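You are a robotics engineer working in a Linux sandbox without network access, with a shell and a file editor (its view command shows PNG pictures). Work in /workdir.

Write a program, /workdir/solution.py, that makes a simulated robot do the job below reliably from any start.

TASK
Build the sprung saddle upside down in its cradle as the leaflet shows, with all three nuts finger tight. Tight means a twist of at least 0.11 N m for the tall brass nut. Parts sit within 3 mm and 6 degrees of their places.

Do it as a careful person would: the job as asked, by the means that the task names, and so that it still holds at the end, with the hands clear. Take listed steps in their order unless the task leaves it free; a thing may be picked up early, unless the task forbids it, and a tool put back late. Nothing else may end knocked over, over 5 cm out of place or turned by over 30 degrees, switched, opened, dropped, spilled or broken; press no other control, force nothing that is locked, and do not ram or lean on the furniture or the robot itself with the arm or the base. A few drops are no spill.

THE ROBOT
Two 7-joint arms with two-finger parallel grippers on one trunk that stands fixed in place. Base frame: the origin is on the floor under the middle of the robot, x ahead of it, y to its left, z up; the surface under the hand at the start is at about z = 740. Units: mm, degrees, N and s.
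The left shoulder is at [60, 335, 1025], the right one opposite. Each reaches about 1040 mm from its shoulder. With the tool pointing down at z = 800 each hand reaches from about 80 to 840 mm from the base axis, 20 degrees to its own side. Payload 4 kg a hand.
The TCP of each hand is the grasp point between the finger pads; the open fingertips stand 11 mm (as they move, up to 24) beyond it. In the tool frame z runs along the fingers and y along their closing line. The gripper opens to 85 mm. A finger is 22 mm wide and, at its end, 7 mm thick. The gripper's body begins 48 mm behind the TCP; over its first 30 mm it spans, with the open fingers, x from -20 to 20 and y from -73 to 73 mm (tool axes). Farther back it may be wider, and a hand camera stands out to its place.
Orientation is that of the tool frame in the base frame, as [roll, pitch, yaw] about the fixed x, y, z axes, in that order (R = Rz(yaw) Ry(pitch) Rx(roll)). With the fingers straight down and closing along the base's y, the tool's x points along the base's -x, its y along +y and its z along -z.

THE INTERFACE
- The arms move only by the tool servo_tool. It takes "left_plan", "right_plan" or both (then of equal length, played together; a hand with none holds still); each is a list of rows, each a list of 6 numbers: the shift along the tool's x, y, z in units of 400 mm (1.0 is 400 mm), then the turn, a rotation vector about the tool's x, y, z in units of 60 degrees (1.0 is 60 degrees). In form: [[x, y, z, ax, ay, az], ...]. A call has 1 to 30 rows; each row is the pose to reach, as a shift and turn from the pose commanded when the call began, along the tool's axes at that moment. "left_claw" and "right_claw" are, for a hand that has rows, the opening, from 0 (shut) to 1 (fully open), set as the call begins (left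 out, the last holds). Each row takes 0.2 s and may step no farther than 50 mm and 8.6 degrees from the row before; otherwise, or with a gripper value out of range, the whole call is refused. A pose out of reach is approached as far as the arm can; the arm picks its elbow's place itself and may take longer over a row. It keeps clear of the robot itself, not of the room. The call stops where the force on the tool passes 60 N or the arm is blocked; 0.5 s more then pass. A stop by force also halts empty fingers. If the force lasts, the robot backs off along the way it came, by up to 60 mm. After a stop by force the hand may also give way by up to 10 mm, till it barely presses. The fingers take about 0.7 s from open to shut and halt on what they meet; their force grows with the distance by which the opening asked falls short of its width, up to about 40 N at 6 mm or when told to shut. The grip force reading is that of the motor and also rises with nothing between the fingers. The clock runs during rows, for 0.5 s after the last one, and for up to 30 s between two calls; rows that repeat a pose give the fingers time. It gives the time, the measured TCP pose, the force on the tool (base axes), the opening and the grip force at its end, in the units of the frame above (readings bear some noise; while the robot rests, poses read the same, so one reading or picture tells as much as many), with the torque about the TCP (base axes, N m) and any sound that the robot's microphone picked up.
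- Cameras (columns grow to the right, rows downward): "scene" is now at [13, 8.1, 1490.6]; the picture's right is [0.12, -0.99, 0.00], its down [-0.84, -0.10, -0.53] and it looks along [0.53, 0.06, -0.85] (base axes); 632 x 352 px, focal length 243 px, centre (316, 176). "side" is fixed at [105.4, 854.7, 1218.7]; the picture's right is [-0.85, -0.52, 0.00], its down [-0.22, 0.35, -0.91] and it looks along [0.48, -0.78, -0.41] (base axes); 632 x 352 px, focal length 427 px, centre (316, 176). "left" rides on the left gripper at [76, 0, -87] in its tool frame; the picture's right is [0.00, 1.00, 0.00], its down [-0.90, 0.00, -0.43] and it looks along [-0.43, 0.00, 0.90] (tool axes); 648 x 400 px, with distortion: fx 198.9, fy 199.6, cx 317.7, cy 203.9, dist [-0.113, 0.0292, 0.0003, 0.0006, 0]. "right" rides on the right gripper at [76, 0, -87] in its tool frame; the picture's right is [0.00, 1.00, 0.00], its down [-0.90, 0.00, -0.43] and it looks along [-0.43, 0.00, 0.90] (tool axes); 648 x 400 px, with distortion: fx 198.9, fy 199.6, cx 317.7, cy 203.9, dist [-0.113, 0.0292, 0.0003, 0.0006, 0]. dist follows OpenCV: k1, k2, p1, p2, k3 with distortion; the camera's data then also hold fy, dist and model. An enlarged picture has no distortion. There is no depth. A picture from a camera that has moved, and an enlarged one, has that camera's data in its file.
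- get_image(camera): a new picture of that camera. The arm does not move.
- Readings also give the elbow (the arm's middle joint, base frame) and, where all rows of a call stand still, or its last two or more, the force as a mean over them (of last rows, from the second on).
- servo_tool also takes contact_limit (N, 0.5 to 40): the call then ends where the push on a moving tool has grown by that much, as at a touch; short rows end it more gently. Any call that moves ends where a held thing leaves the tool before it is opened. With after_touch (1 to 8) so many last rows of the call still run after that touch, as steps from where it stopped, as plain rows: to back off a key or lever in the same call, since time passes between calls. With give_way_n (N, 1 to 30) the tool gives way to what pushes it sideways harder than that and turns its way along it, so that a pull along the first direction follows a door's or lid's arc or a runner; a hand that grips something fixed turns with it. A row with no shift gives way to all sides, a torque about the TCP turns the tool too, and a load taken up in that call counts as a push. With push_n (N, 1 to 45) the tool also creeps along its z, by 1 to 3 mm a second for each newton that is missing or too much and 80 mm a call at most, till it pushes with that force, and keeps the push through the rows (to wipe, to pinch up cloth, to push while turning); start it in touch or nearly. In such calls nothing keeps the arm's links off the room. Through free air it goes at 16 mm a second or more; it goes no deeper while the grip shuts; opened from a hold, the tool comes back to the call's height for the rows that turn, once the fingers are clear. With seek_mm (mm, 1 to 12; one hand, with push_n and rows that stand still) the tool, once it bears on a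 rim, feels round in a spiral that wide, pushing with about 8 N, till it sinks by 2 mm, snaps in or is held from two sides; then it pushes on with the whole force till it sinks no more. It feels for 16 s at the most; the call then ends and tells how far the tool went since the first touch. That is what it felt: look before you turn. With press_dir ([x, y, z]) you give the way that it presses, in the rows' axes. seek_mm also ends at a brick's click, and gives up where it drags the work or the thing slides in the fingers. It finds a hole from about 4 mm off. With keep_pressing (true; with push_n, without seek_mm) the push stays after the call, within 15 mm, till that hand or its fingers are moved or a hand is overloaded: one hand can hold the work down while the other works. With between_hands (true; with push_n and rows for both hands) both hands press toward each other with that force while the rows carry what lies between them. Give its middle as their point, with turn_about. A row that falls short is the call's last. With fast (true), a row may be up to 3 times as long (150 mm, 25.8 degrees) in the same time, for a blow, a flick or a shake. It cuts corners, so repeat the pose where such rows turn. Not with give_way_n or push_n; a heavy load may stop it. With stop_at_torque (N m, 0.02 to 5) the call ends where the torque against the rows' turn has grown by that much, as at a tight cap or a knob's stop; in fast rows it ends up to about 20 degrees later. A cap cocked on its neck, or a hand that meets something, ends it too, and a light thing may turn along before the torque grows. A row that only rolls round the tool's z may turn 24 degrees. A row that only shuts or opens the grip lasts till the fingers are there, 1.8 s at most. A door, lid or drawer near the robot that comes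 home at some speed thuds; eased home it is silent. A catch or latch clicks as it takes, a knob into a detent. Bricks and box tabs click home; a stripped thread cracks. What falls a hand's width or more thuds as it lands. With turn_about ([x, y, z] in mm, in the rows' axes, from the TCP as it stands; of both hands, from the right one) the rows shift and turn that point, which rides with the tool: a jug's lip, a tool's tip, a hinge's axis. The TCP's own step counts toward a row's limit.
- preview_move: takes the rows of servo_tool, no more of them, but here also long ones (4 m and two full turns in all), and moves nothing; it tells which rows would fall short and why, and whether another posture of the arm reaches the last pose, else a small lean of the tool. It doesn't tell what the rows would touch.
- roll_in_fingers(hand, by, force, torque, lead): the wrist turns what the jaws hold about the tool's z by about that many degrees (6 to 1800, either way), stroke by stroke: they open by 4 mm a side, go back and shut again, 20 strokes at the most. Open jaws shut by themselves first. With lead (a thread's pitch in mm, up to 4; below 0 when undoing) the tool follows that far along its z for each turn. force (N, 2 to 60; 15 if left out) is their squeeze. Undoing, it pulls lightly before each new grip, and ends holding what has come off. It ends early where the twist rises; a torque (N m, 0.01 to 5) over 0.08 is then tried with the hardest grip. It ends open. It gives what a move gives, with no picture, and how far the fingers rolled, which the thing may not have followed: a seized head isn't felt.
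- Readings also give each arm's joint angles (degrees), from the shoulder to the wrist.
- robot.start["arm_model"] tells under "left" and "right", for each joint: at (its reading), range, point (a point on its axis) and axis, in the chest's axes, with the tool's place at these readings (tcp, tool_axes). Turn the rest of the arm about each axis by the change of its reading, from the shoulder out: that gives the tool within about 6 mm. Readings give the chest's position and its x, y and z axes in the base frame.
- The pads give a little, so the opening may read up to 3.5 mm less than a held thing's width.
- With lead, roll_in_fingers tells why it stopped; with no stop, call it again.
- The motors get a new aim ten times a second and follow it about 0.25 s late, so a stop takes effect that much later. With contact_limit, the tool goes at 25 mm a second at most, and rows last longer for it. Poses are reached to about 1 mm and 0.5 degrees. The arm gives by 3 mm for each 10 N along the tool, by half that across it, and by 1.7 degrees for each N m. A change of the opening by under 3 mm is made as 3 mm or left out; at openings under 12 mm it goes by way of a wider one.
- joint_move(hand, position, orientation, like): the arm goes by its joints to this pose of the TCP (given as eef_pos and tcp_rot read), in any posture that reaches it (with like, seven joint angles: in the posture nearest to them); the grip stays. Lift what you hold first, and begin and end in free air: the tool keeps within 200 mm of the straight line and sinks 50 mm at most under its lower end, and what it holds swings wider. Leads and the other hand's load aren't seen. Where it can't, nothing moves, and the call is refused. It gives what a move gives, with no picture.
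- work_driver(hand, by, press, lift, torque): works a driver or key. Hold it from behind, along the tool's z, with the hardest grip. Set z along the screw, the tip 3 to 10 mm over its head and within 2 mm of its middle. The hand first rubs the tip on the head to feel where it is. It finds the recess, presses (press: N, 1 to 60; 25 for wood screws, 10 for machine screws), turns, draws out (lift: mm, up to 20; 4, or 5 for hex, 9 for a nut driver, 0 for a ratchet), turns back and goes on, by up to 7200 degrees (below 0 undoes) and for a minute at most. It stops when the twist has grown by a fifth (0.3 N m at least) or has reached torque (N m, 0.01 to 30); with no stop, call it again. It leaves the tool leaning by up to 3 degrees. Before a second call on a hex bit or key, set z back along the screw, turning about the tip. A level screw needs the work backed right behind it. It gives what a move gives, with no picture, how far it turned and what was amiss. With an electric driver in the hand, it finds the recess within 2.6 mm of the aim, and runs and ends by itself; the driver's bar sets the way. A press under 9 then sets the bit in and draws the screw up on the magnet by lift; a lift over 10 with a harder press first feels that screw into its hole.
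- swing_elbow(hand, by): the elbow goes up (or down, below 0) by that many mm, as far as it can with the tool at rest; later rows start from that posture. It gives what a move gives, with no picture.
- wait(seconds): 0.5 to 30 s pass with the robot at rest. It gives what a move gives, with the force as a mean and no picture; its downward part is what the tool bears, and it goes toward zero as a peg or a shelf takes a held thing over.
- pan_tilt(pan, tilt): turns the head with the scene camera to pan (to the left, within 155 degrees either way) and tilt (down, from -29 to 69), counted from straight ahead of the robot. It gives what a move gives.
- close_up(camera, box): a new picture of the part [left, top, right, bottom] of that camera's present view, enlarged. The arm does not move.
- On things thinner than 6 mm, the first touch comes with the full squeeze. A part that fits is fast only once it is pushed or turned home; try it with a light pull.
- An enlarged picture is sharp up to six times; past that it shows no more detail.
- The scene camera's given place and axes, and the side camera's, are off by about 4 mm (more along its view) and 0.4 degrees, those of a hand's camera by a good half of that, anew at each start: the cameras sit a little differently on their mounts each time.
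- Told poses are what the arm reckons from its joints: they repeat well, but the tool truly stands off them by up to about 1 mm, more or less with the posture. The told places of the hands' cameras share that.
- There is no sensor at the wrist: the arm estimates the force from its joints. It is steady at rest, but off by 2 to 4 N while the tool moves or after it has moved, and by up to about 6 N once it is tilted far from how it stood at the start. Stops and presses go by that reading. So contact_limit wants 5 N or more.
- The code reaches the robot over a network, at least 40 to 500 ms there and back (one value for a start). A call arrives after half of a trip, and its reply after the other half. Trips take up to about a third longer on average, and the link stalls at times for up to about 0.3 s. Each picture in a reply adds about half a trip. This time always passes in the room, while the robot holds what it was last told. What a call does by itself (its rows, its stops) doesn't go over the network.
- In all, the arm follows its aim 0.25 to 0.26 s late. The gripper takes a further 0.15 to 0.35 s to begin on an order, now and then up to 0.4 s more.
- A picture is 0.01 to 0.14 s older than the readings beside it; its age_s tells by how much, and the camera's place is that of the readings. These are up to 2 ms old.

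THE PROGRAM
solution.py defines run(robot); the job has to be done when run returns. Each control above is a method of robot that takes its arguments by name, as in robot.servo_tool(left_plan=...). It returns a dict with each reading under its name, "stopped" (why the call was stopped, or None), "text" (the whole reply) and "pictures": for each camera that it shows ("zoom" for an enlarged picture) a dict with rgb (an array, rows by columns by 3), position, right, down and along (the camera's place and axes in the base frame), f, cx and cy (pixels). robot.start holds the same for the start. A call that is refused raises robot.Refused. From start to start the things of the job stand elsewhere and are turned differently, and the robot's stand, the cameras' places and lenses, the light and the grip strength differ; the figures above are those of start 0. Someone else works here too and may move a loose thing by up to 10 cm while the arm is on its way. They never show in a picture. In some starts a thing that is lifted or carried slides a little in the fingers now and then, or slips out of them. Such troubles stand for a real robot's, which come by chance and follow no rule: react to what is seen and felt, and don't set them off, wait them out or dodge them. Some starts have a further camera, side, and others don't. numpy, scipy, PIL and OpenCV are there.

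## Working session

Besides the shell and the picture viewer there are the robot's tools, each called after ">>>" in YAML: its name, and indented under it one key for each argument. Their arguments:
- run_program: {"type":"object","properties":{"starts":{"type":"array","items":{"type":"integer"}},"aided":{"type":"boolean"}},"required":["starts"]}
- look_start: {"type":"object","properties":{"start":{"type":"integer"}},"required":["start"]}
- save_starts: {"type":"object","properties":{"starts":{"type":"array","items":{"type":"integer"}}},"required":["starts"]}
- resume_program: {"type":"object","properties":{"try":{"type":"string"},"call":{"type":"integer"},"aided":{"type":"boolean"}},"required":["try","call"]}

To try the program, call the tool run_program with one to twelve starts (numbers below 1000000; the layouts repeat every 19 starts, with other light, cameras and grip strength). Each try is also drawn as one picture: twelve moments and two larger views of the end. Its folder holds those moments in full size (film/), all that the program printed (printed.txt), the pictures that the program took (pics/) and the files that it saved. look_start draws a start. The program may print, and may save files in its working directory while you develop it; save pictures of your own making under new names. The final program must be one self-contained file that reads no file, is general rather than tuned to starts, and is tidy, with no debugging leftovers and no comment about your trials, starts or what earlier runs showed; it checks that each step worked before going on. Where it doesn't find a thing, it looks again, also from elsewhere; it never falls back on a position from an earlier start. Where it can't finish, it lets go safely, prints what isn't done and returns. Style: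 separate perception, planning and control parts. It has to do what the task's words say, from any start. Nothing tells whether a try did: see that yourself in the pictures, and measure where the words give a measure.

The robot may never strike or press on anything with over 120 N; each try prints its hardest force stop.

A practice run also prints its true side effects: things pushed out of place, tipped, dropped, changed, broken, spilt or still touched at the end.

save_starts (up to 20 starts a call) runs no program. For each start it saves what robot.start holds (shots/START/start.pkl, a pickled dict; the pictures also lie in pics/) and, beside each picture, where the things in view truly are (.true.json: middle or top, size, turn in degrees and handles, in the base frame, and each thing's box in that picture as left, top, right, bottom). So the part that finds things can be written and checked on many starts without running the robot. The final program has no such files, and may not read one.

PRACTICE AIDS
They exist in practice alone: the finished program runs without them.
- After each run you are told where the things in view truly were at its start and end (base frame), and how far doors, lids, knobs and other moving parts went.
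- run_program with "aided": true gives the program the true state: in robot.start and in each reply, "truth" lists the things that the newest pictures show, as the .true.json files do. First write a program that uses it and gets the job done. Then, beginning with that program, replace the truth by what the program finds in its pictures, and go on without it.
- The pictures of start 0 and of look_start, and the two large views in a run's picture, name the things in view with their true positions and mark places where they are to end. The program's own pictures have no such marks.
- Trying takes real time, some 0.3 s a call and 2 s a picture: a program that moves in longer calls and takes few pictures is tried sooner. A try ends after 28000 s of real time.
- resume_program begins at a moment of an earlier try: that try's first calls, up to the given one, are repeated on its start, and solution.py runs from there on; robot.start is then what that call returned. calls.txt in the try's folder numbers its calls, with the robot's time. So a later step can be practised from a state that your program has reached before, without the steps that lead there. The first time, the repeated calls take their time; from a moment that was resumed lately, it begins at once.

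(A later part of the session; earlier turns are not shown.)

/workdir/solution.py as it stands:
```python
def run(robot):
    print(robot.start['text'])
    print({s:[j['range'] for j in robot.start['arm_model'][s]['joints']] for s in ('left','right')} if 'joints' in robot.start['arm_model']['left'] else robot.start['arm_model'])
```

```bash
cd /workdir; cat src/d_tparts.py src/g_control.py
```

```text
# ======================================================================================
# Perception: finding loose parts by their colour, and telling how they rest by their edges
# ======================================================================================


def height_map(solids):
    """The height of the board's solids over each square millimetre of the table."""
    heights = np.full((800, 1440), -BOARD_THICKNESS, np.float32)
    for solid in sorted(solids, key=lambda solid: solid.high):
        corners = (solid.convex_pieces()[0][:, 1::-1] + (720, 200)).round().astype(np.int32)
        cv2.fillConvexPoly(heights, cv2.convexHull(corners), float(solid.high))
    return cv2.erode(heights, np.ones((3, 3), np.uint8))


GROUNDS = height_map([SLAB]), height_map([SLAB, *CRADLE, *PEDESTALS, *SHELL])


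def ground_level(board, points, ground):
    cells = carry(inverse(board), points)[..., :2].round().astype(int) + (200, 720)
    return board[2, 3] + ground[cells[..., 0].clip(0, 799), cells[..., 1].clip(0, 1439)]


def rest_gap(board, kind, at, shifts, ground):
    """How far a part at this pose, shifted by each of the shifts, floats over the ground."""
    points = carry(at, kind.rim[::1 + len(kind.rim) // 90]) + shifts[:, None]
    return (points[..., 2] - ground_level(board, points, ground)).min(1)


def colours(view, scene):
    """Masks of the parts' colours, judged against the bare board or table in the same picture."""
    tones = np.log(cv2.GaussianBlur(view.rgb.astype(np.float32), (0, 0), 1.0) + 8)
    tints = np.dstack([tones[..., 0] - tones[..., 1], tones[..., 1] - tones[..., 2], tones[..., 1]])
    board = view.silhouette([Body([SLAB], scene.board)])
    hidden = view.silhouette([Body(SHELL, scene.board), Body([LEAFLET_STAND], scene.leaflet), *view.screens], 4)
    table = view.silhouette([Body([TABLE], scene.board)]) & ~board & ~hidden
    bare, tint = max((board & ~hidden, (0, 0, 0)), (table, (0.33, 0.24, 0.1)), key=lambda pair: pair[0].sum())
    red, yellow, light = np.moveaxis(tints - np.median(tints[bare] if bare.any() else tints[0], 0) + tint, 2, 0)
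    grey = (red - yellow > 0.1) & (yellow < 0.13) & (red < 0.4)
    glints = np.abs(light - cv2.blur(light, (9, 9))) > 0.12
    return {"brass": (yellow - red > 0.07) & (yellow > 0.2), "orange": red > 0.52, "red": (red > 0.55) & (yellow < 0.35),
            "pale": grey & (light > 0.1), "dark": grey & (light < -0.2),
            "chrome": (yellow < 0.17) & (red > 0.03) & (cv2.blur(glints.astype(np.float32), (7, 7)) > 0.15)}


def open_ground(view, scene):
    """The pixels in which a loose part would stand out against table, board or deck."""
    def covered(solids, margin_mm, at=scene.board):
        return view.silhouette([Body(solids, at)], round(margin_mm / view.mm_per_pixel(centre)))

    centre = view.on_level(np.array(view.rgb.shape[1::-1]) / 2, scene.board[2, 3])
    ground = covered([TABLE], 0, shifted(scene.board, 25 * Z)) & ~covered(SHELL + CRADLE + PEDESTALS, 4)
    return ((ground | covered(DECK_TOP, -9)) & ~covered(STUDS + RIVETS, 2) & ~covered([LEAFLET_STAND], 12, scene.leaflet)
            & ~view.silhouette(view.screens, 4))


def colour_patches(view, masks, scene, kind, known):
    """(share of colour, point) for the spots that have the colour of a part and show no known body."""
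    mask = masks[kind.colour] & ~view.silhouette(known, 3)
    middle = view.on_level(np.array(mask.shape[::-1]) / 2, scene.board[2, 3])
    size = max(3, round(max(kind.width, 14) / view.mm_per_pixel(middle)))
    shares = cv2.GaussianBlur(mask.astype(np.float32), (0, 0), size / 3)
    patches = []
    while shares.max() > 0.2 and len(patches) < 4:
        pixel = np.unravel_index(shares.argmax(), shares.shape)[::-1]
        for level in (DECK, 0, -BOARD_THICKNESS):
            point = view.on_level(pixel, scene.board[2, 3] + level + min(kind.width, kind.high - kind.low) / 2)
            if ground_level(scene.board, point, GROUNDS[1]) >= scene.board[2, 3] + level:
                break
        patches.append((float(shares.max()), point))
        cv2.circle(shares, tuple(map(int, pixel)), size, 0, -1)
    return patches


def attitudes(kind, leaning):
    """The rotations at which a part may rest on level ground or, with leaning, on an edge."""
    ends = (0,) if kind.two_ended else (0, 180)
    if leaning:
        tilts = [abs(end - tilt) for end in ends for tilt in (16, 32, 50, 70)]
    else:
        tilts = [*ends, 90] if kind.two_ended else ends
    rotations = []
    for tilt in tilts:
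        count = {0: 1, 180: 1}.get(tilt, round(22 * math.sin(math.radians(tilt))) + 2)
        spins = (0,) if kind is not NUT else (0, 15, 30, 45) if tilt == 0 else (0,) if tilt == 90 else (0, 30)
        rotations += [turn(Z, (180 if tilt == 90 else 360) * k / count) @ turn(Y, tilt) @ turn(Z, spin)
                      for k in range(count) for spin in spins]
    return rotations


def search_resting(views, scene, kind, rotations, around, reach, spacing, others, keep):
    """The best few of the poses at which the part rests on the ground near a point."""
    level = grid(reach, spacing)
    step = sample_step(views, kind.solids, pose(around), 90)
    found = []
    for rotation in rotations:
        guess = pose(around, rotation)
        gaps = [rest_gap(scene.board, kind, guess, level, ground) for ground in GROUNDS]
        shifts = np.vstack([level - Z * gaps[0][:, None], (level - Z * gaps[1][:, None])[gaps[1] < gaps[0] - 1]])
        scores = edge_scores(views, Body(kind.solids, guess), shifts, spacing, step, others)
        found.append(Fit(shifted(guess, shifts[scores.argmax()]), scores.max()))
    return sorted(found, key=lambda fit: -fit.score)[:keep]


def fit_freely(views, kind, guess, others):
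    """Refines a rough pose in all directions; a spring is first turned to match its coils."""
    if kind is SPRING:
        for turns in ([Z * spin for spin in spins(kind)], [*grid(6, 4), 15 * Z, -15 * Z], grid(3, 2)):
            guesses = [guess @ pose(rotation=turn(by)) for by in turns]
            guess = search(views, kind.solids, guesses, grid(3, 1.2, (X, Y, Z)), others)[0].at
    return refine(views, kind.solids, guess, (3, 3, 3, 8, 8, 12 if kind.period else 0.01), others, axes=guess[:3, :3],
                  reaches=(1.2, 0.8, 0.8) if kind is SPRING else (3, 2.5, 2, 2, 1.2, 1.2, 0.8, 0.8))


def set_level(scene, kind, at):
    """A pose that is about upright, made exactly upright and flat on the ground."""
    if kind.two_ended and at[2, 2] < 0:
        at = at @ pose(rotation=turn(X, 180))
    if angle(at[:3, 2], Z) > 6:
        return at
    at = pose(at[:3, 3], swing(at[:3, 2], Z) @ at[:3, :3])
    gap = min((rest_gap(scene.board, kind, at, np.zeros((1, 3)), ground)[0] for ground in GROUNDS), key=abs)
    return shifted(at, -Z * gap) if abs(gap) < 2.5 else at


def colour_share(view, scene, body, colour):
    """How much of a body's silhouette has this colour."""
    inside = view.silhouette([body], -1) & ~view.silhouette(view.screens)
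    return (colours(view, scene)[colour] & inside).sum() / (inside.sum() + 1)


def locate(views, scene, part, reach):
    """How a part rests near where it was last seen, from views of it from two sides."""
    kind, around = part.kind, part.at[:3, 3]
    others = scene.neighbours(around, without=part)
    rough = [fit for leaning, keep in ((False, 2), (True, 3))
             for fit in search_resting(views, scene, kind, attitudes(kind, leaning), around, reach, 1.5, others, keep)]
    best = max((fit_freely(views, kind, fit.at, others) for fit in rough), key=lambda fit: fit.score)
    return Fit(set_level(scene, kind, best.at), best.score)


def best_view(views, point):
    """The view that has a point nearest to its middle."""
    return min(views, key=lambda view: np.abs(view.pixels(point) / view.rgb.shape[1::-1] - 0.5).max())


def spot_parts(views, scene):
    """Adds to the scene the missing parts that these views from afar show."""
    for kind, rest in RESTS:
        at = scene.board @ rest
        taken = any(np.linalg.norm(part.at[:3, 3] - at[:3, 3]) < 10 for part in scene.loose + scene.mistaken)
        if scene.missing(kind) and not taken:
            if search([best_view(views, at[:3, 3])], kind.solids, [at], grid(4, 1))[0].score > 0.3:
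                scene.loose.append(Part(kind, at, located=True))
    grounds = [open_ground(view, scene) for view in views]
    masks = [{colour: mask & ground for colour, mask in colours(view, scene).items()} for view, ground in zip(views, grounds)]
    for kind in (SPRING, BUFFER, CAP, SEAT, BUSH, NUT):
        if not scene.missing(kind):
            continue
        known = [part.envelope for part in scene.loose + scene.fitted]
        patches = [(share, point, view) for view, mask in zip(views, masks)
                   for share, point in colour_patches(view, mask, scene, kind, known)]
        sightings = []
        for share, point, view in sorted(patches, key=lambda patch: -patch[0])[:10]:
            fit = search_resting([view], scene, kind, attitudes(kind, False), point, 5 + kind.width / 4, 1.5, (), 1)[0]
            sightings.append(Fit(fit.at, share * fit.score))
        for sighting in sorted(sightings, key=lambda fit: -fit.score):
            rivals = scene.loose + [part for part in scene.mistaken if part.kind is kind]
            apart = all(np.linalg.norm(part.at[:3, 3] - sighting.at[:3, 3]) > 0.4 * (kind.width + part.kind.width)
                        for part in rivals if not part.kind.keyed)
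            if apart and scene.missing(kind) and sighting.score > 0.08:
                scene.loose.append(Part(kind, sighting.at))
# ======================================================================================
# Control: the arms, their grippers and the cameras
# ======================================================================================


class Hitch(Exception):
    """A move or a check did not go as planned; the step can be tried again."""


class Rig:
    """The robot with its newest readings."""

    def __init__(self, robot):
        self.robot, self.readings = robot, dict(robot.start)
        self.arms = {side: Arm(self, side) for side in ("right", "left")}
        self.head = Head(self)

    def call(self, control, **arguments):
        try:
            reply = getattr(self.robot, control)(**arguments)
        except self.robot.Refused as refusal:
            raise Hitch(f"{control} was refused: {refusal}") from refusal
        self.readings.update(reply)
        return reply

    def close_up(self, camera, at, target, radius):
        """An enlarged picture, from a camera at this pose, of at least so many mm around the target."""
        lens = self.robot.start["pictures"][camera]
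        local = carry(inverse(at), target)
        flat = local[:2] / local[2]
        k1, k2 = lens.get("dist", (0, 0))[:2]
        square = flat @ flat
        pixel = lens["f"] * flat * (1 + k1 * square + k2 * square ** 2) + [lens["cx"], lens["cy"]]
        full = np.array(lens["rgb"].shape[1::-1], float)
        size = full * np.clip(2 * radius * lens["f"] * math.sqrt(1 + square) / local[2] / full[1], 1 / 6, 0.8)
        corner = np.clip(pixel - size / 2, 0, full - size)
        reply = self.call("close_up", camera=camera, box=[*map(float, corner), *map(float, corner + size)])
        return reply["pictures"]["zoom"]


class Head:
    """The camera on the head."""

    def __init__(self, rig):
        self.rig, self.mount = rig, pose()
        self.told = told_pose(rig.robot.start["pictures"]["scene"])

    def turn_to(self, pan, tilt):
        """Turns the head and gives its whole view."""
        self.rig.call("pan_tilt", pan=pan, tilt=tilt)
        picture = self.rig.call("get_image", camera="scene")["pictures"]["scene"]
        self.told = told_pose(picture)
        return View(picture, self.told, self.mount)

    def look(self, target, radius):
        picture = self.rig.close_up("scene", self.told @ self.mount, target, radius)
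        return View(picture, told_pose(picture), self.mount)


class Arm:
    """One arm with its gripper and camera."""

    def __init__(self, rig, side):
        self.rig, self.side = rig, side
        self.mount = inverse(self.at) @ told_pose(rig.robot.start["pictures"][side])
        self.aim = self.at      # the commanded pose, from which rows are counted

    def reading(self, name):
        return np.array(self.rig.readings[f"{self.side}_{name}"], float)

    @property
    def at(self):
        return pose(self.reading("eef_pos"),
                    Rotation.from_euler("xyz", self.reading("tcp_rot"), degrees=True).as_matrix())

    @property
    def opening(self):
        return float(self.reading("grip_width"))

    @property
    def roll(self):
        return self.reading("joint angles")[6] * (1 if self.side == "right" else -1)

    def look(self, target, radius):
        picture = self.rig.close_up(self.side, self.at @ self.mount, target, radius)
        return View(picture, self.at, self.mount, [Body(fingers(self.opening + 0.5), self.at)])

    def follow(self, poses, opening=None, **options):
        """Plays poses as rows; gives the reason if the arm was stopped."""
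        if opening is not None:
            options[f"{self.side}_claw"] = float(np.clip(opening / FULL_OPENING, 0, 1))
        for first in range(0, len(poses), 21):
            batch = poses[first:first + 21]
            steps = [inverse(self.aim) @ at for at in batch]
            rows = [[*map(float, step[:3, 3] / 400), *map(float, turn_vector(step[:3, :3]) / 60)] for step in steps]
            stopped = self.rig.call("servo_tool", **{f"{self.side}_plan": rows}, **options)["stopped"]
            self.aim = self.at if stopped else batch[-1]
            if stopped:
                return stopped
        return None

    def move(self, *waypoints, stride=40.0, rest=1, **options):
        poses = path_through(self.side, [self.aim, *waypoints], stride, self.roll)
        return self.follow(poses + poses[-1:] * rest, **options)

    def glide(self, *waypoints, **options):
        """Moves through free air, where the readings also correct what is believed of the aim."""
        stopped = self.move(*waypoints, **options)
        if stopped:
            raise Hitch(f"the {self.side} arm stopped: {stopped}")
        self.aim = blend(self.aim, self.at, 0.35 if self.error(self.aim) < 1.5 else 1.0)

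    def error(self, target):
        """How far the tool is off a pose, in mm; a degree counts as 2 mm."""
        off = inverse(target) @ self.at
        return max(np.linalg.norm(off[:3, 3]), 2 * np.linalg.norm(turn_vector(off[:3, :3])))

    def settle(self, target, tolerance):
        """Comes down on a pose anew until the tool stands on it."""
        for _ in range(3):
            if self.error(target) < tolerance:
                return
            self.glide(backed(target, 4), target, stride=8)
        if self.error(target) > 2.5:
            raise Hitch(f"the {self.side} arm does not get to its aim")

    def set_opening(self, opening):
        self.follow([self.aim] * 2, opening)
        for _ in range(3):
            before = self.opening
            self.rig.call("wait", seconds=0.5)
            if abs(self.opening - before) < 0.4:
                break

    def raise_elbow(self):
        to_wrist = unit(wrist_of(self.at) - SHOULDERS[self.side])
        elbow = self.reading("elbow") - SHOULDERS[self.side]
        if angle(np.cross(to_wrist, elbow), np.cross(to_wrist, Z)) > 25:
            self.rig.call("swing_elbow", hand=self.side, by=200)
```

```bash
cd /workdir; cat src/e_plan.py
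```

```text
# ======================================================================================
# Planning: what an arm can reach, and what the gripper must keep clear of
# ======================================================================================

SHOULDERS = {"left": np.array([60.0, 335.0, 1025.0]), "right": np.array([60.0, -335.0, 1025.0])}
UPPER_ARM, FOREARM, WRIST_TO_TCP = 421.0, 314.5, 310.0
POINTING_DOWN = np.diag([1.0, -1.0, -1.0])


def attitude(yaw, pitch=0.0):
    """The tool pointing down with its camera toward yaw; pitch leans the wrist toward the camera."""
    return turn(Z, yaw) @ turn(Y, pitch) @ POINTING_DOWN


def wrist_of(tool):
    return tool[:3, 3] - WRIST_TO_TCP * tool[:3, 2]


def backed(tool, distance):
    return shifted(tool, -distance * tool[:3, 2])


def signed_angle(a, b, axis):
    return math.degrees(math.atan2(np.cross(a, b) @ axis, a @ b))


def posture(side, tool):
    """With the elbow up: shoulder-to-wrist distance, forearm roll, wrist bend and wrist roll."""
    to_wrist = wrist_of(tool) - SHOULDERS[side]
    reach = np.linalg.norm(to_wrist)
    across = unit(np.cross(Z, to_wrist))
    cosine = (UPPER_ARM ** 2 + reach ** 2 - FOREARM ** 2) / (2 * UPPER_ARM * reach)
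    elbow = turn(across, -math.degrees(math.acos(min(1.0, cosine)))) @ unit(to_wrist) * UPPER_ARM
    forearm = unit(to_wrist - elbow)
    hinge = unit(np.cross(forearm, tool[:3, 2]))
    return (reach, signed_angle(across, hinge, forearm), angle(forearm, tool[:3, 2]),
            signed_angle(hinge, -tool[:3, 1], -tool[:3, 2]))


def strain(side, tool):
    """How near a pose is to the arm's limits: 0 is easy, infinity is out of reach."""
    reach, forearm_roll, bend, roll = posture(side, tool)
    across = heading(wrist_of(tool) - SHOULDERS[side]) * (1 if side == "right" else -1)
    if not (262 < reach < 724 and 10 < bend < 110 and abs(forearm_roll) < 100 and abs(roll) < 150 and across < 66):
        return math.inf
    return (max(0, across - 45) / 8 + max(0, reach - 680) / 15 + max(0, 300 - reach) / 20 + max(0, 22 - bend) / 10 + max(0, bend - 95) / 10
            + max(0, abs(roll) - 100) / 30 + abs(roll) / 400 + max(0, abs(forearm_roll) - 50) / 40)


def lean_and_yaw(side, tool, roll=0.0):
    """Splits an attitude into a lean and a yaw, the yaw counted on from the given wrist roll."""
    lean = swing(-Z, tool[:3, 2])
    outward = heading(wrist_of(tool) - SHOULDERS[side])
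    return turn_vector(lean), outward + roll + wrap(heading(lean.T @ tool[:3, 0]) - outward - roll)


def straight_path(side, start, end, stride, roll=0.0):
    """Poses a row apart from start to end; the tool turns the way that its wrist allows."""
    (lean_a, yaw_a), (lean_b, yaw_b) = lean_and_yaw(side, start, roll), lean_and_yaw(side, end)
    if abs(wrap(yaw_b - yaw_a)) < 20 and abs(roll) < 150:
        yaw_b = yaw_a + wrap(yaw_b - yaw_a)
    shift = end[:3, 3] - start[:3, 3]
    rows = max(1, math.ceil(np.linalg.norm(shift) / stride),
               math.ceil(math.hypot(yaw_b - yaw_a, np.linalg.norm(lean_b - lean_a)) / 8))
    return [pose(start[:3, 3] + share * shift,
                 turn(lean_a + share * (lean_b - lean_a)) @ attitude(yaw_a + share * (yaw_b - yaw_a)))
            for share in np.arange(1, rows + 1) / rows]


def path_through(side, waypoints, stride, roll=0.0):
    poses = waypoints[:1]
    for waypoint in waypoints[1:]:
        poses += straight_path(side, poses[-1], waypoint, stride, roll)
        roll = 0.0
    return poses[1:]


@functools.cache
def gripper_shape(opening):
    solids = fingers(opening) + HOUSING
    return solids, np.vstack([edge_points(fingers(opening), 6), edge_points(HOUSING, 15)])


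class Obstacles:
    """Tells how near the gripper comes to a set of bodies."""

    def __init__(self, bodies):
        self.bodies = bodies
        rims = [carry(body.at, edge_points(body.solids, 5)) for body in bodies]
        self.points = np.vstack(rims)
        self.owners = np.repeat(np.arange(len(rims)), [len(rim) for rim in rims])
        self.lows, self.highs = np.array([rim.min(0) for rim in rims]), np.array([rim.max(0) for rim in rims])
        self.margins = np.array([body.margin for body in bodies])

    def gaps(self, tool, opening, horizon, load=None):
        """The room left to each body beyond its margin, counted up to the horizon."""
        solids, points = gripper_shape(round(opening))
        points = carry(tool, points if load is None else np.vstack([points, load]))
        gaps = self.margins + horizon
        lows, highs = self.lows - gaps[:, None], self.highs + gaps[:, None]
        near = (lows < points.max(0)).all(1) & (highs > points.min(0)).all(1)
        for k in np.flatnonzero(near):
            inside = points[((points > lows[k]) & (points < highs[k])).all(1)]
            if len(inside):
                gaps[k] = min(gaps[k], self.bodies[k].distance(inside).min())
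        local = carry(inverse(tool), self.points)
        close = (np.abs(local - (20, 0, -150)) < np.array([80, 75, 180]) + horizon + 15).all(1) & near[self.owners]
        if close.any():
            np.minimum.at(gaps, self.owners[close], Body(solids).distance(local[close]))
        return gaps - self.margins

    def crowding(self, tool, opening, horizon=8.0):
        """0 if all bodies are beyond the horizon, infinity if one is too near."""
        gaps = self.gaps(tool, opening, horizon)
        return math.inf if gaps.min() < 0 else float((1 - gaps / horizon).sum())


def plan_route(side, start, end, roll, opening, load, scene, obstacles):
    """Waypoints that take the gripper and its load from start to end, or None."""
    comfort = 25.0
    allowed = np.minimum(obstacles.gaps(start, opening, comfort, load), obstacles.gaps(end, opening, comfort, load))
    routes = [[end]]
    floor = scene.board[2, 3]
    for height in (110, 165, 220, 300):
        a, b = (shifted(tool, Z * max(0, floor + height - tool[2, 3])) for tool in (start, end))
        routes.append([a, b, end])
        for hub_x in (60, -40):
            hubs = []
            for tool in (a, b):
                x, y, z = carry(inverse(scene.board), tool[:3, 3])
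                place = carry(scene.board, (min(x, hub_x), y, z))
                hubs.append(pose(place, attitude(lean_and_yaw(side, tool)[1])))
            routes.append([a, *hubs, b, end])
    for waypoints in routes:
        poses = path_through(side, [start, *waypoints], 20.0, roll)
        reaches = [posture(side, tool)[0] for tool in poses]
        if max(reaches) < 730 and min(reaches) > 255 and all(
                (obstacles.gaps(tool, opening, comfort, load) > allowed - 1).all() for tool in poses):
            return waypoints
    return None


def viewpoint(camera, target, distance, yaw, pitch, ahead, aside=0.0):
    """The tool pose from which its camera sees target so many degrees ahead (to the fingers) and aside."""
    rotation = attitude(yaw, pitch)
    ray = rotation @ unit([-math.tan(math.radians(ahead)), math.tan(math.radians(aside)), 1])
    return pose(target - distance * ray - rotation @ camera[:3, 3], rotation)


def plan_views(side, camera, target, distance, directions, obstacles, yaws=range(-120, 121, 30)):
    """Tool poses of one attitude that see the target in these (ahead, aside) directions, and their cost."""
    outward = heading(target - SHOULDERS[side])
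    options = []
    for yaw, pitch in itertools.product(yaws, (0, -12, 12, -25, 25)):
        tools = [viewpoint(camera, target, distance, outward + yaw, pitch, *direction) for direction in directions]
        options.append((np.mean([strain(side, tool) for tool in tools]) + abs(pitch) / 10, tools))
    for cost, tools in sorted(options, key=lambda option: option[0]):
        if cost < math.inf and all(obstacles.gaps(tool, 60, 20).min() >= 19 for tool in tools):
            return cost, tools
    return math.inf, None


# ======================================================================================
# Planning: how to take a part and where to put it
# ======================================================================================

APPROACH = 55.0
STEEPEST_LEAN = 52.0


@dataclass
class Transfer:
    """A way to move a part: the tool's poses as it takes the part and as it lets go."""
    side: str
    pick: np.ndarray
    opening: float
    put: np.ndarray
    drop: float     # how far the part falls when it is let go
    cost: float


def grasp(kind, pitch, bite, slide):
    """The tool's pose in the frame of a part that it holds."""
    rotation = attitude(0, pitch)
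    return pose(kind.grip - rotation @ (slide, 0, fingertip(kind.width) - bite), rotation)


def grip_frames(part, any_turn):
    """The part's frame, turned about its z to each way that the pads may close on it, with a cost."""
    kind = part.kind
    ends = [part.at, part.at @ pose(rotation=turn(Y, 180))] if kind.two_ended else [part.at]
    for end in (end for end in ends if end[2, 2] > -0.2):
        level = heading(-end[2, :2]) if end[2, 2] < 0.995 else 0.0
        spins = [(spin, 0.0) for spin in kind.flats or ()]
        if not kind.flats or any_turn and not kind.keyed:
            spins += [(level + spin, 1.5 * bool(kind.flats)) for spin in range(0, 360, 15)]
        for spin, cost in spins:
            frame = end @ pose(rotation=turn(Z, spin))
            if abs(frame[2, 1]) < 0.4:
                yield frame, spin, cost + 3 * abs(frame[2, 1])


def pick_options(part, sides, pitches, any_turn):
    """(cost, side, spin, pitch, bite, slide, tool) for all grasps within reach, cheapest first."""
    kind, options = part.kind, []
    slides = (0,) if kind is NUT and not any_turn else (0, 3.5, -3.5, 7, -7)
    for (frame, spin, cost), pitch in itertools.product(grip_frames(part, any_turn), pitches):
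        tool = frame @ grasp(kind, pitch, kind.bites[0], 0)
        lean = angle(tool[:3, 2], -Z)
        for side, fee in sides.items():
            effort = cost + fee + max(strain(side, tool), strain(side, backed(tool, APPROACH))) if lean <= STEEPEST_LEAN else math.inf
            if effort < math.inf:
                effort += abs(pitch) / (25 if any_turn else 5) + (lean / 40) ** 2
                options += [(effort + rank + abs(slide) / (6 if any_turn else 2), side, spin, pitch, bite, slide,
                             frame @ grasp(kind, pitch, bite, slide))
                            for rank, bite in enumerate(kind.bites) for slide in slides]
    return sorted(options, key=lambda option: option[0])


def plan_transfer(part, sides, pitches, any_turn, places, obstacles):
    """The best way to take a part to one of the places; places(side, spin, pitch) lists
    (cost, the part's frame there, how far it must be lifted on the way), cheapest first."""
    kind = part.kind

    @functools.cache
    def best_put(side, spin, pitch, bite, slide):
        best = math.inf, None, 0
        for cost, place in places(side, spin, pitch)[:24]:
            if cost >= best[0]:
                break
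            for drop in (0, 2, 4, 6):
                tool = shifted(place @ grasp(kind, pitch, bite, slide), Z * drop)
                crowding = obstacles.crowding(tool, kind.width)
                if crowding < math.inf:
                    total = cost + drop / 2 + crowding + obstacles.crowding(tool, kind.width + 10)
                    best = min(best, (total, tool, drop), key=lambda option: option[0])
                    break
        return best

    best, tried = None, 0
    for cost, side, spin, pitch, bite, slide, tool in pick_options(part, sides, pitches, any_turn):
        if best and (cost >= best.cost or tried > 40):
            break
        if not places(side, spin * kind.keyed, pitch) or obstacles.crowding(tool, kind.width) == math.inf:
            continue
        room, opening = min((max(obstacles.crowding(backed(tool, back), kind.width + play) for back in (0, 25, APPROACH))
                             + 10 / play, kind.width + play) for play in (14, 8))
        if room < math.inf:
            put_cost, put, drop = best_put(side, spin * kind.keyed, pitch, bite, slide)
            tried += put_cost < math.inf
            if cost + room + put_cost < (best.cost if best else math.inf):
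                best = Transfer(side, tool, opening, put, drop, cost + room + put_cost)
    return best


def headroom(step):
    """How far over its place a part is clear of its studs."""
    return STUD_TIPS[step.studs[0], 2] - step.place[2, 3] - (0 if step.kind is FRAME else step.kind.low)


def lookout(tool, step):
    """From over its place, where the hand goes to see the studs past the part."""
    aside = {FRAME: 25 * X, BRACKET: 25 * Y}.get(step.kind, (step.kind.width / 2 + 18) * X)
    return shifted(tool, 12 * Z - tool[:3, :3] @ aside * (1, 1, 0))


def plan_fitting(scene, part, step, sides):
    """A way to take the part straight to its place on the saddle, or None."""
    kind, goal = part.kind, scene.board @ step.place
    if kind is NUT:
        goal = shifted(goal, Z * (headroom(step) - 2))

    @functools.cache
    def places(side, spin, pitch):
        found = []
        for yaw in [spin] if kind.keyed else range(0, 360, 15):
            frame = goal @ pose(rotation=turn(Z, yaw))
            tool = frame @ grasp(kind, pitch, kind.bites[0], 0)
            over = shifted(tool, Z * (2 if kind is NUT else headroom(step)))
            found.append((max(strain(side, at) for at in (tool, shifted(over, 12 * Z), lookout(over, step))), frame))
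        return sorted((place for place in found if place[0] < math.inf), key=lambda place: place[0])

    pitches = (0,) if kind is NUT else (0, 10, -10, 20, -20, 30, -30)
    return plan_transfer(part, sides, pitches, False, places, Obstacles(scene.bodies(without=part)))


def free_spots(scene, part, step):
    """Clear spots on the board from which an arm can take a part to its place, with a cost."""
    bodies = scene.bodies(without=part)[2:]
    over = scene.board @ step.place
    spots = []
    for x, y in itertools.product(range(-110, 111, 44), range(-370, 371, 37)):
        point = carry(scene.board, (x, y, 0))
        room = min(body.distance(point[None] + 12 * Z)[0] for body in bodies)
        onward = min(sum(strain(side, pose(at + height * Z, attitude(heading(at - SHOULDERS[side]))))
                         for at, height in ((point, 20), (point, 90), (over[:3, 3], headroom(step) + 45)))
                     for side in SHOULDERS)
        if room > part.kind.width / 2 + 25 and onward < math.inf:
            spots.append((onward + 40 / room + np.linalg.norm(point - part.at[:3, 3]) / 500, point))
    return sorted(spots, key=lambda spot: spot[0])


def plan_standing(scene, part, step, sides):
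    """A way to stand the part upright on a clear spot of the board, or None."""
    kind, spots = part.kind, free_spots(scene, part, step)[:20]

    @functools.cache
    def reachable(side, lean):
        found = []
        for (cost, point), yaw in itertools.product(spots, range(0, 360, 30)):
            tool = pose(point + 20 * Z, attitude(yaw, lean))
            found.append((cost + max(strain(side, tool), strain(side, shifted(tool, 50 * Z))), point, yaw))
        return sorted((spot for spot in found if spot[0] < math.inf), key=lambda spot: spot[0])[:12]

    @functools.cache
    def places(side, spin, pitch):
        found = []
        for topple in (0, 12, 24):
            lean = pitch - math.copysign(topple, pitch)
            if topple <= abs(pitch) and abs(lean) <= STEEPEST_LEAN:
                for cost, point, yaw in reachable(side, lean):
                    rotation = turn(Z, yaw) @ turn(Y, lean - pitch)
                    found.append((cost + topple / 6 + (lean / 40) ** 2, pose(point + Z * kind.depth(rotation), rotation)))
        return sorted(found, key=lambda place: place[0])

    pitches = [sign * pitch for pitch in (0, 12, 24, 36, 45, 52, 64, 76) for sign in (1, -1)][1:]
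    return plan_transfer(part, sides, pitches, True, places, Obstacles(scene.bodies(without=part)))
```

```bash
cd /workdir/dev; ls; cat mech.py; cat build.py; cat lib.py; cat t12.py; cat truthlib.py
```

```text
arm.py
base.py
build.py
collect.py
grip.py
headmounts.pkl
lib.py
m1.png
m2.png
mech.py
mont.py
mounts.pkl
ortho.py
plan.txt
sp.pkl
summ.py
t1.py
t10.py
t11.py
t12.py
t2.py
t3.py
t4.py
t5.py
t6.py
t7.py
t8.py
t9.py
truthlib.py
import pickle,traceback
np.set_printoptions(precision=2,suppress=True,linewidth=200)
exec(open('/workdir/dev/truthlib.py').read()) if False else None
LOG=[]
def keep(tag,v,**kw):
    LOG.append(dict(tag=tag,pic=dict(rgb=v.rgb,f=v.f,cx=v.centre[0]+.5,cy=v.centre[1]+.5),carrier=v.carrier,mount=v.mount,screens=[(b.at) for b in v.screens],**kw))
def sh(T): return np.r_[T[:3,3],turn_vector(T[:3,:3])]
def run(robot):
    try: run2(robot)
    except Exception: traceback.print_exc(file=__import__('sys').stdout)
    pickle.dump(LOG,open('log.pkl','wb'))
def run2(robot):
    rig=Rig(robot); scene=true_scene(robot.start['truth']); B=scene.board[:3,3]; print('B',B,len(scene.loose))
    def travel(arm,to,opening=None,load=None,without=None):
        ob=Obstacles(scene.bodies(without))
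        r=plan_route(arm.side,arm.at,to,arm.roll,max(arm.opening,opening or 0),load,scene,ob)
        if r is None: raise Hitch('no route')
        arm.glide(*r,opening=opening,stride=40 if load is None else 22); arm.raise_elbow()
    def park(arm):
        s=1 if arm.side=='left' else -1
        y=s*min(520,s*B[1]+560); p=np.array([200,y,1130.])
        travel(arm,pose(p,attitude(heading(p-SHOULDERS[arm.side]))))
    for arm in rig.arms.values(): park(arm)
    rig.head.turn_to(0,55)
    saddles={}
    for arm in (rig.arms['left'],rig.arms['right']):
        C=carry(scene.board,[30,-20,55]); views=[]; ob=Obstacles(scene.bodies())
        for yaws in ((-100,-70),(0,30,-30),(100,70)):
            c,t=plan_views(arm.side,arm.mount,C,250,[(18,0)],ob,yaws)
            if t is None: print('noview'); continue
            travel(arm,t[0],50); views.append(arm.look(C,140))
            if len(views)==2: pv=arm.look(carry(arm.at,[5,0,5]),45); pv.screens=[]; po=arm.opening
        m,sc=find_pads(pv,po)
        for v in views: v.mount=m
        arm.mount,f=find_saddle(views,scene.board,[(pv,Body(pad_edges(po),pv.carrier))])
        saddles[arm.side]=f.at; print(arm.side,'pads',round(sc,2),'saddle',round(f.score,2),sh(inverse(scene.board)@f.at),sh(inverse(m)@arm.mount))
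        if arm.side=='left': park(arm)
    last=rig.arms['right']
    def do(step,part):
        nonlocal last
        kind=step.kind
        plan=plan_fitting(scene,part,step,{last.side:0,**{s:1 for s in SHOULDERS if s!=last.side}})
        print('--',step,plan and plan.side,plan and round(plan.cost,1),'t',rig.readings['time'])
        arm=rig.arms[plan.side]
        if arm is not last: park(last); last=arm
        scene.saddle=saddles[arm.side]
        pre=backed(plan.pick,APPROACH)
        travel(arm,pre,plan.opening); arm.settle(pre,1.5)
        v=arm.look(part.at[:3,3] if kind is not FRAME else carry(part.at,[-40,0,0]),{FRAME:110,BRACKET:70}.get(kind,32))
        g=search([v],kind.solids,[part.at],grid(4,.5))[0]
        f=refine([v],kind.solids,g.at,(2,2,.2,.1,.1,5 if kind is not FRAME else .5),reaches=(1,1,.7,.7,.5)); keep('pre',v,kind=kind.name,at=f.at,opening=arm.opening)
        print('   pre',round(f.score,2),f.at[:3,3]-part.at[:3,3])
        if f.score<.2: raise Hitch('not there')
        pick=shifted(plan.pick,f.at[:3,3]-part.at[:3,3]); part.at=f.at
        arm.glide(backed(pick,22),stride=15); arm.settle(backed(pick,22),.9)
        s=arm.move(pick,stride=5,contact_limit=10); print('   down',s,sh(inverse(pick)@arm.at))
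        arm.set_opening(0)
        print('   grip',arm.opening,arm.reading('grip_force'),arm.reading('ft_force'),sh(inverse(pick)@arm.at))
        hold=inverse(arm.at)@part.at; hold[1,3]-=carry(hold,kind.grip)[1]
        def lookheld(at): return arm.look(at[:3,3] if kind is not FRAME else carry(at,[-40,0,0]),{FRAME:100,BRACKET:60}.get(kind,max(kind.width/2,kind.high)+10))
        at=arm.at@hold; v=lookheld(at); f=find_held(v,kind,at,unit(np.cross(Z,arm.at[:3,1]))); keep('shut',v,kind=kind.name,at=f.at,opening=arm.opening); ref=inverse(arm.at)@f.at
        print('   shut',round(f.score,2),ref[:3,3]-hold[:3,3],turn_vector(ref[:3,:3]@hold[:3,:3].T))
        if not kind.keyed: hold=pose(ref[:3,3],hold[:3,:3] if part.tilt<2 else ref[:3,:3])
        scene.loose.remove(part)
        s=arm.move(shifted(arm.aim,Z*30),stride=8); print('   lift',s,arm.opening)
        put=shifted(plan.put,-plan.drop*Z); rise=2 if kind is NUT else headroom(step)
        look=lookout(shifted(put,Z*rise),step)
        travel(arm,look,load=carry(hold,kind.rim[::3])); arm.settle(look,1.5)
        at=arm.at@ref; v=lookheld(at)
        f=find_held(v,kind,at,-Z); keep('held',v,kind=kind.name,at=f.at,opening=arm.opening); h2=inverse(arm.at)@f.at
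        print('   held',round(f.score,2),h2[:3,3]-ref[:3,3],turn_vector(h2[:3,:3]@ref[:3,:3].T),arm.opening)
        if np.linalg.norm(h2[:3,3]-ref[:3,3])>1: hold=h2@inverse(ref)@hold
        studs=step.studs[:2]; mid=carry(scene.saddle,STUD_TIPS[list(studs)].mean(0)-5*Z)
        v=arm.look(mid,20 if len(studs)==1 else 70)
        f=find_studs(v,scene.saddle,studs,[Body(kind.hull or kind.solids,arm.at@hold),*scene.neighbours(mid)]); keep('stud',v,studs=studs,at=f.at,opening=arm.opening)
        print('   stud',round(f.score,2),sh(inverse(scene.saddle)@f.at))
        goal=f.at@step.place
        if not kind.keyed:
            now=arm.at@hold; a=now[:3,2]*np.sign(now[2,2]); goal=pose(goal[:3,3],swing(a,Z)@now[:3,:3])
        put=goal@inverse(hold); over=shifted(put,Z*(headroom(step)+3))
        arm.glide(shifted(over,Z*9),over,stride=15); arm.settle(over,.7); print('   over',sh(inverse(over)@arm.at),arm.reading('ft_force'))
        if kind is NUT:
            s=arm.move(shifted(over,-Z*7),stride=1,contact_limit=6); print('   tip',s,sh(inverse(over)@arm.at),arm.reading('ft_force'))
            for by,tq in ((720,None),(1800,.15),(1800,.15)):
                r=rig.call('roll_in_fingers',hand=arm.side,by=by,lead=1.25,**({'torque':tq} if tq else {})); print('   roll',r['text'].split('\n')[0][:300],'|',r['stopped'],'|',[k for k in r if 'left' not in k and 'right' not in k],sh(inverse(put)@arm.at),arm.opening,arm.reading('ft_force'))
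                if by==720: print(r['text'])
                arm.aim=arm.at; v=arm.look(goal[:3,3],25); keep('rolled',v)
                if by==720: arm.move(shifted(arm.at,Z*2.5))
        else:
            end=shifted(put,Z*(plan.drop or -2))
            for k in range(4):
                s=arm.move(end,stride=4,contact_limit=10); print('   down',bool(s),sh(inverse(put)@arm.at),arm.reading('ft_force'))
                if not s or arm.at[2,3]<put[2,3]+plan.drop+2: break
                r=rig.call('servo_tool',**{arm.side+'_plan':[[0]*6]*2},push_n=8,seek_mm=3,press_dir=list(map(float,-arm.at[2,:3]))); arm.aim=arm.at
                print('   seek',r['stopped'],sh(inverse(put)@arm.at),arm.reading('ft_force'),[l for l in r['text'].split('\n') if not l.startswith(('left','right','chest','head','time'))])
                d=arm.at[:3,3]-end[:3,3]; end=shifted(end,d*[1,1,0])
                if d[2]<2: break
            arm.set_opening(kind.width+10)
        arm.glide(shifted(arm.at,Z*(headroom(step)+25)),stride=15)
        part.at=goal; scene.fitted.append(part)
        v=arm.look(goal[:3,3],{FRAME:110,BRACKET:70}.get(kind,40)); keep('after',v,kind=kind.name,at=goal,opening=arm.opening)
        print('   truth',[(t['centre'],t['tilt']) for t in rig.readings.get('truth',[]) if np.linalg.norm(np.array(t['centre'])[:2]-goal[:2,3])<(100 if kind.keyed else 15) and kind.name.split()[-1] in t['name']],goal[:3,3])
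    for step in STEPS:
      for attempt in range(3):
        kind=step.kind; part=min((p for p in scene.loose if p.kind is kind),key=lambda p:p.tilt)
        try: do(step,part); break
        except Hitch as h:
            print('HITCH',h,last.at[:3,3]); last.set_opening(60); last.glide(shifted(last.at,Z*max(10,930-last.at[2,3]))); park(last); rig.head.turn_to(0,55)
            if part in scene.loose: scene.loose.remove(part)
            others=[p.at[:3,3] for p in scene.loose+scene.fitted if p.kind is kind]
            T=[t for t in rig.readings['truth'] if kind.name.split()[-1] in t['name'] and all(np.linalg.norm(o-t['centre'])>8 for o in others)]; print(T)
            t=T[0]; goal=scene.saddle@step.place
            if np.linalg.norm(goal[:3,3]-t['centre'])<4: scene.fitted.append(Part(kind,goal,True)); break
            scene.loose.append(Part(kind,true_pose(t,B),True))
    park(last)
import glob,sys
s='\n\n'.join(open(f).read() for f in sorted(glob.glob('/workdir/src/[a-y]_*.py')))
for extra in sys.argv[1:]: s+='\n\n'+open(extra).read()
open('/workdir/solution.py','w').write(s)
compile(s,'solution.py','exec')
import glob,pickle,sys,time
for _f in sorted(glob.glob('/workdir/src/[a-y]_*.py')): exec(compile(open(_f).read(),_f,'exec'))
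np.set_printoptions(precision=2,suppress=True,linewidth=160)
def overlay(view, bodies, step=1.0, crop=None, scale=1, others=(), gamma=0.8):
    im=np.ascontiguousarray((255*(view.rgb[:,:,::-1]/255.)**gamma).astype(np.uint8)); o=np.zeros(2)
    if crop is not None:
        P,r=crop; c=view.pixels(np.array(P,float)); r=r/view.mm_per_pixel(np.array(P,float))
        scale=scale/(2*r); o=c-r
        M=np.array([[scale,0,-o[0]*scale],[0,scale,-o[1]*scale]]); n=int(round(2*r*scale))
        im=cv2.warpAffine(im,M,(n,n),flags=cv2.INTER_CUBIC)
    elif scale!=1: im=cv2.warpAffine(im,np.array([[scale,0,0],[0,scale,0.]]),(int(im.shape[1]*scale),int(im.shape[0]*scale)),flags=cv2.INTER_CUBIC)
    for k,b in enumerate(bodies):
        _,px,_=view.outline(b,step,others)
        for p in (px-o)*scale: cv2.circle(im,(int(p[0]*16),int(p[1]*16)),10,[(255,0,255),(255,255,0),(0,255,0)][k%3],-1,cv2.LINE_AA,4)
    return im
def sheet(ims,cols,out='/workdir/dev/m1.png',labels=None):
    h=max(i.shape[0] for i in ims); w=max(i.shape[1] for i in ims); rows=(len(ims)+cols-1)//cols
    M=np.zeros((rows*h,cols*w,3),np.uint8)
    for k,i in enumerate(ims):
        M[k//cols*h:k//cols*h+i.shape[0],k%cols*w:k%cols*w+i.shape[1]]=i
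        if labels: cv2.putText(M,str(labels[k]),(k%cols*w+3,k//cols*h+14),0,0.45,(0,255,255),1)
    cv2.imwrite(out,M)
def show(T): return np.round(T[:3,3],2), np.round(turn_vector(T[:3,:3]),2)
def plane(view, O, U, V, ur, vr, s=4., grid=10, gamma=.7):
    us=np.arange(ur[0],ur[1],1/s); vs=np.arange(vr[0],vr[1],1/s)
    uu,vv=np.meshgrid(us,vs)
    P=np.array(O,float)+uu[...,None]*np.array(U,float)+vv[...,None]*np.array(V,float)
    px=view.pixels(P).astype(np.float32)
    im=cv2.remap((255*(view.rgb[:,:,::-1]/255.)**gamma).astype(np.uint8),px,None,cv2.INTER_CUBIC)
    if grid:
        o=im.copy()
        for u in range(int(np.ceil(ur[0]/grid))*grid,int(ur[1]),grid):
            x=int((u-ur[0])*s); cv2.line(o,(x,0),(x,o.shape[0]),(0,255,255),1)
        for v in range(int(np.ceil(vr[0]/grid))*grid,int(vr[1]),grid):
            y=int((v-vr[0])*s); cv2.line(o,(0,y),(o.shape[1],y),(0,255,255),1)
        im=cv2.addWeighted(im,.8,o,.2,0)
        for u in range(int(np.ceil(ur[0]/grid/2))*grid*2,int(ur[1]),grid*2): cv2.putText(im,str(u),(int((u-ur[0])*s),10),0,.35,(0,0,255))
        for v in range(int(np.ceil(vr[0]/grid/2))*grid*2,int(vr[1]),grid*2): cv2.putText(im,str(v),(0,int((v-vr[0])*s)),0,.35,(0,0,255))
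    return im
def fit_dims(views, make, p0, sig, reaches=(3,3,2,2,1,1,.7,.7,.5,.5), step=0.7, others=()):
    """make(params dict)->list of Body. Fits params by moving edge samples (nearest neighbour correspondence)."""
    keys=[k for k in sig]; p=dict(p0)
    from scipy.spatial import cKDTree
    for reach in reaches:
        A=[];b=[];W=[]
        for v in views:
            for bi,body in enumerate(make(p)):
                pts,off,sl,w=edge_equations(v,body,step,reach,others)
                if not len(pts): continue
                def allpts(B):
                    e=carry(inverse(B.at),v.eye); ed=[x for s in B.solids for x in s.edges(e,step)]
                    return carry(B.at,np.vstack([x[0] for x in ed]))
                base=allpts(body); idx=cKDTree(base).query(pts)[1]; J=[]
                for k in keys:
                    for h in (1e-4,-1e-4):
                        q=dict(p); q[k]+=h; n=allpts(make(q)[bi])
                        if len(n)==len(base): break
                    J.append(((n-base)[idx]*sl).sum(1)/h if len(n)==len(base) else np.zeros(len(idx)))
                A.append(np.array(J).T); b.append(off); W.append(w)
        A=np.vstack(A); b=np.concatenate(b); W=np.concatenate(W)
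        S=np.diag([1/sig[k]**2 for k in keys]); d=np.array([p[k]-p0[k] for k in keys])
        x=np.linalg.solve(A.T@(A*W[:,None])/.09+S,A.T@(b*W)/.09-S@d)
        for k,dx in zip(keys,x): p[k]+=dx
    print('score',np.sqrt(W).mean(),{k:round(float(p[k]),2) for k in keys})
    return p
def logs(pattern='00[67]_start*'):
    for f in sorted(glob.glob(f'/workdir/runs/{pattern}/log.pkl')):
        D=pickle.load(open(f,'rb')); D['name']=f.split('/')[-2]; yield D
CIT=pose((75.75,0,-86.5),turn(Y,-25.47)@turn(Z,90))
def handview(e,mount=None):
    v=View(e['pic'],e['tool'],CIT@(pose() if mount is None else mount),[Body(fingers(e['opening']+.5),e['tool'])]); return v
def headview(e,mount=None): return View(e['pic'],told_pose(e['pic']),pose() if mount is None else mount)
exec(open('/workdir/dev/truthlib.py').read())
def layout(s):
    import json
    seen={}
    for f in glob.glob(f'/workdir/shots/{s}/pics/*.true.json'):
        for t in json.load(open(f))['things']: seen[(t['name'],tuple(t['centre']))]=t
    return list(seen.values())
def logview(e): return View(e['pic'],e['carrier'],e['mount'],[Body(fingers(e['opening']+.5),e['carrier'])] if 'opening' in e else [])
BYNAME={k.name:k for k in (SEAT,CAP,BUFFER,BUSH,SPRING,NUT,FRAME,BRACKET)}
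def logsheet(run,tags=None,cols=4,scale=.5,sel=slice(None),out='/workdir/dev/m1.png'):
    L=[e for e in pickle.load(open(f'/workdir/runs/{run}/log.pkl','rb')) if tags is None or e['tag'] in tags][sel]; ims=[]
    for e in L:
        v=logview(e); b=[Body(BYNAME[e['kind']].solids,e['at'])] if 'kind' in e else [Body([s for k in e['studs'] for s in stud_end(*STUD_TIPS[k])],e['at'])] if 'studs' in e else []
        ims.append(overlay(v,b,step=5*v.mm_per_pixel(b[0].at[:3,3])/scale if b else 1,scale=scale))
    sheet(ims,cols,out,labels=[e['tag'] for e in L])
exec(open('lib.py').read())
HM=pickle.load(open('headmounts.pkl','rb')); M=pickle.load(open('mounts.pkl','rb'))
ims=[];lab=[]; rng=np.random.default_rng(0); only=sys.argv[1:] 
for D in logs('007*'):
    sc=true_scene(D['truth']); sc.leaflet=HM[D['name']][1]; sc.loose=sc.loose[:6]
    m=M[(D['name'],'right')][0]; P=[e for e in D['log'] if e['tag']=='part']
    for a,b in zip(P[::2],P[1::2]):
        t=a['thing']; kind=KINDS[t['name']]; c=np.array(t['centre'])
        if only and kind.name[:3] not in only: continue
        V=[View(e['pic'],e['tool'],m if np.linalg.norm(m[:3,3])>50 else CIT@m,[Body(fingers(e['opening']+.5),e['tool'])]) for e in (a,b)]
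        t0=time.time(); f=locate(V,sc,Part(kind,pose(c+rng.normal(0,3,3))),14); tilt=angle(f.at[:3,2],Z); tilt=min(tilt,180-tilt); tt=min(t['tilt'],180-t['tilt'])
        bad=abs(tilt-tt)>3 or np.linalg.norm(f.at[:3,3]-c)>2
        print(D['name'][4:],kind.name[:6],'%.2f'%f.score,f.at[:3,3]-c,'tilt %.1f/%d'%(tilt,t['tilt']),'%.1fs'%(time.time()-t0),'BAD' if bad else '') if bad or tt>0 or only else None
        if bad or tt>0:
            ims+=[overlay(v,[Body(kind.solids,f.at)],step=1.2,crop=(c,max(kind.width*.8,kind.high*1.6)),scale=240) for v in V]; lab+=[D['name'][9:]+' BAD'*int(bad),'']
sheet(ims[:36],6,labels=lab)
KINDS={'tall brass nut':NUT,'orange buffer':BUFFER,'chrome coil spring':SPRING,'white nose bush':BUSH}
def true_pose(t,B):
    """approximate: the lean's direction is taken from the nearest board edge"""
    c=np.array(t['centre'],float); r=c-B; tilt=t['tilt']
    if tilt in (0,180): return pose(c,turn(Z,t['yaw']))
    d=(0 if r[0]>0 else 180) if abs(r[0])-150>abs(r[1])-410 else (90 if r[1]>0 else -90)
    if tilt>80: d=t['yaw']+90
    R=turn(Z,d)@turn(Y,tilt)
    ph=min(range(0,360,2),key=lambda p:abs(wrap(heading((R@turn(Z,p))[:,0])-t['yaw'])))
    return pose(c,R@turn(Z,ph))
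def true_scene(truth):
    T={t['name']:t for t in truth}; B=np.array(T['brown saddle top']['centre'])-[30,0,54]
    scene=Scene(pose(B))
    lf=T.get('saddle leaflet',dict(centre=B+[312,0,124],yaw=-90)); R=turn(Z,lf['yaw']+90)
    scene.leaflet=pose(np.r_[lf['centre'][:2],740]-R@X*96,R@turn(Y,27))
    scene.loose=[Part(k,scene.board@p,True) for k,p in RESTS]+[Part(KINDS[t['name']],true_pose(t,B),True) for t in truth if t['name'] in KINDS]
    return scene
```

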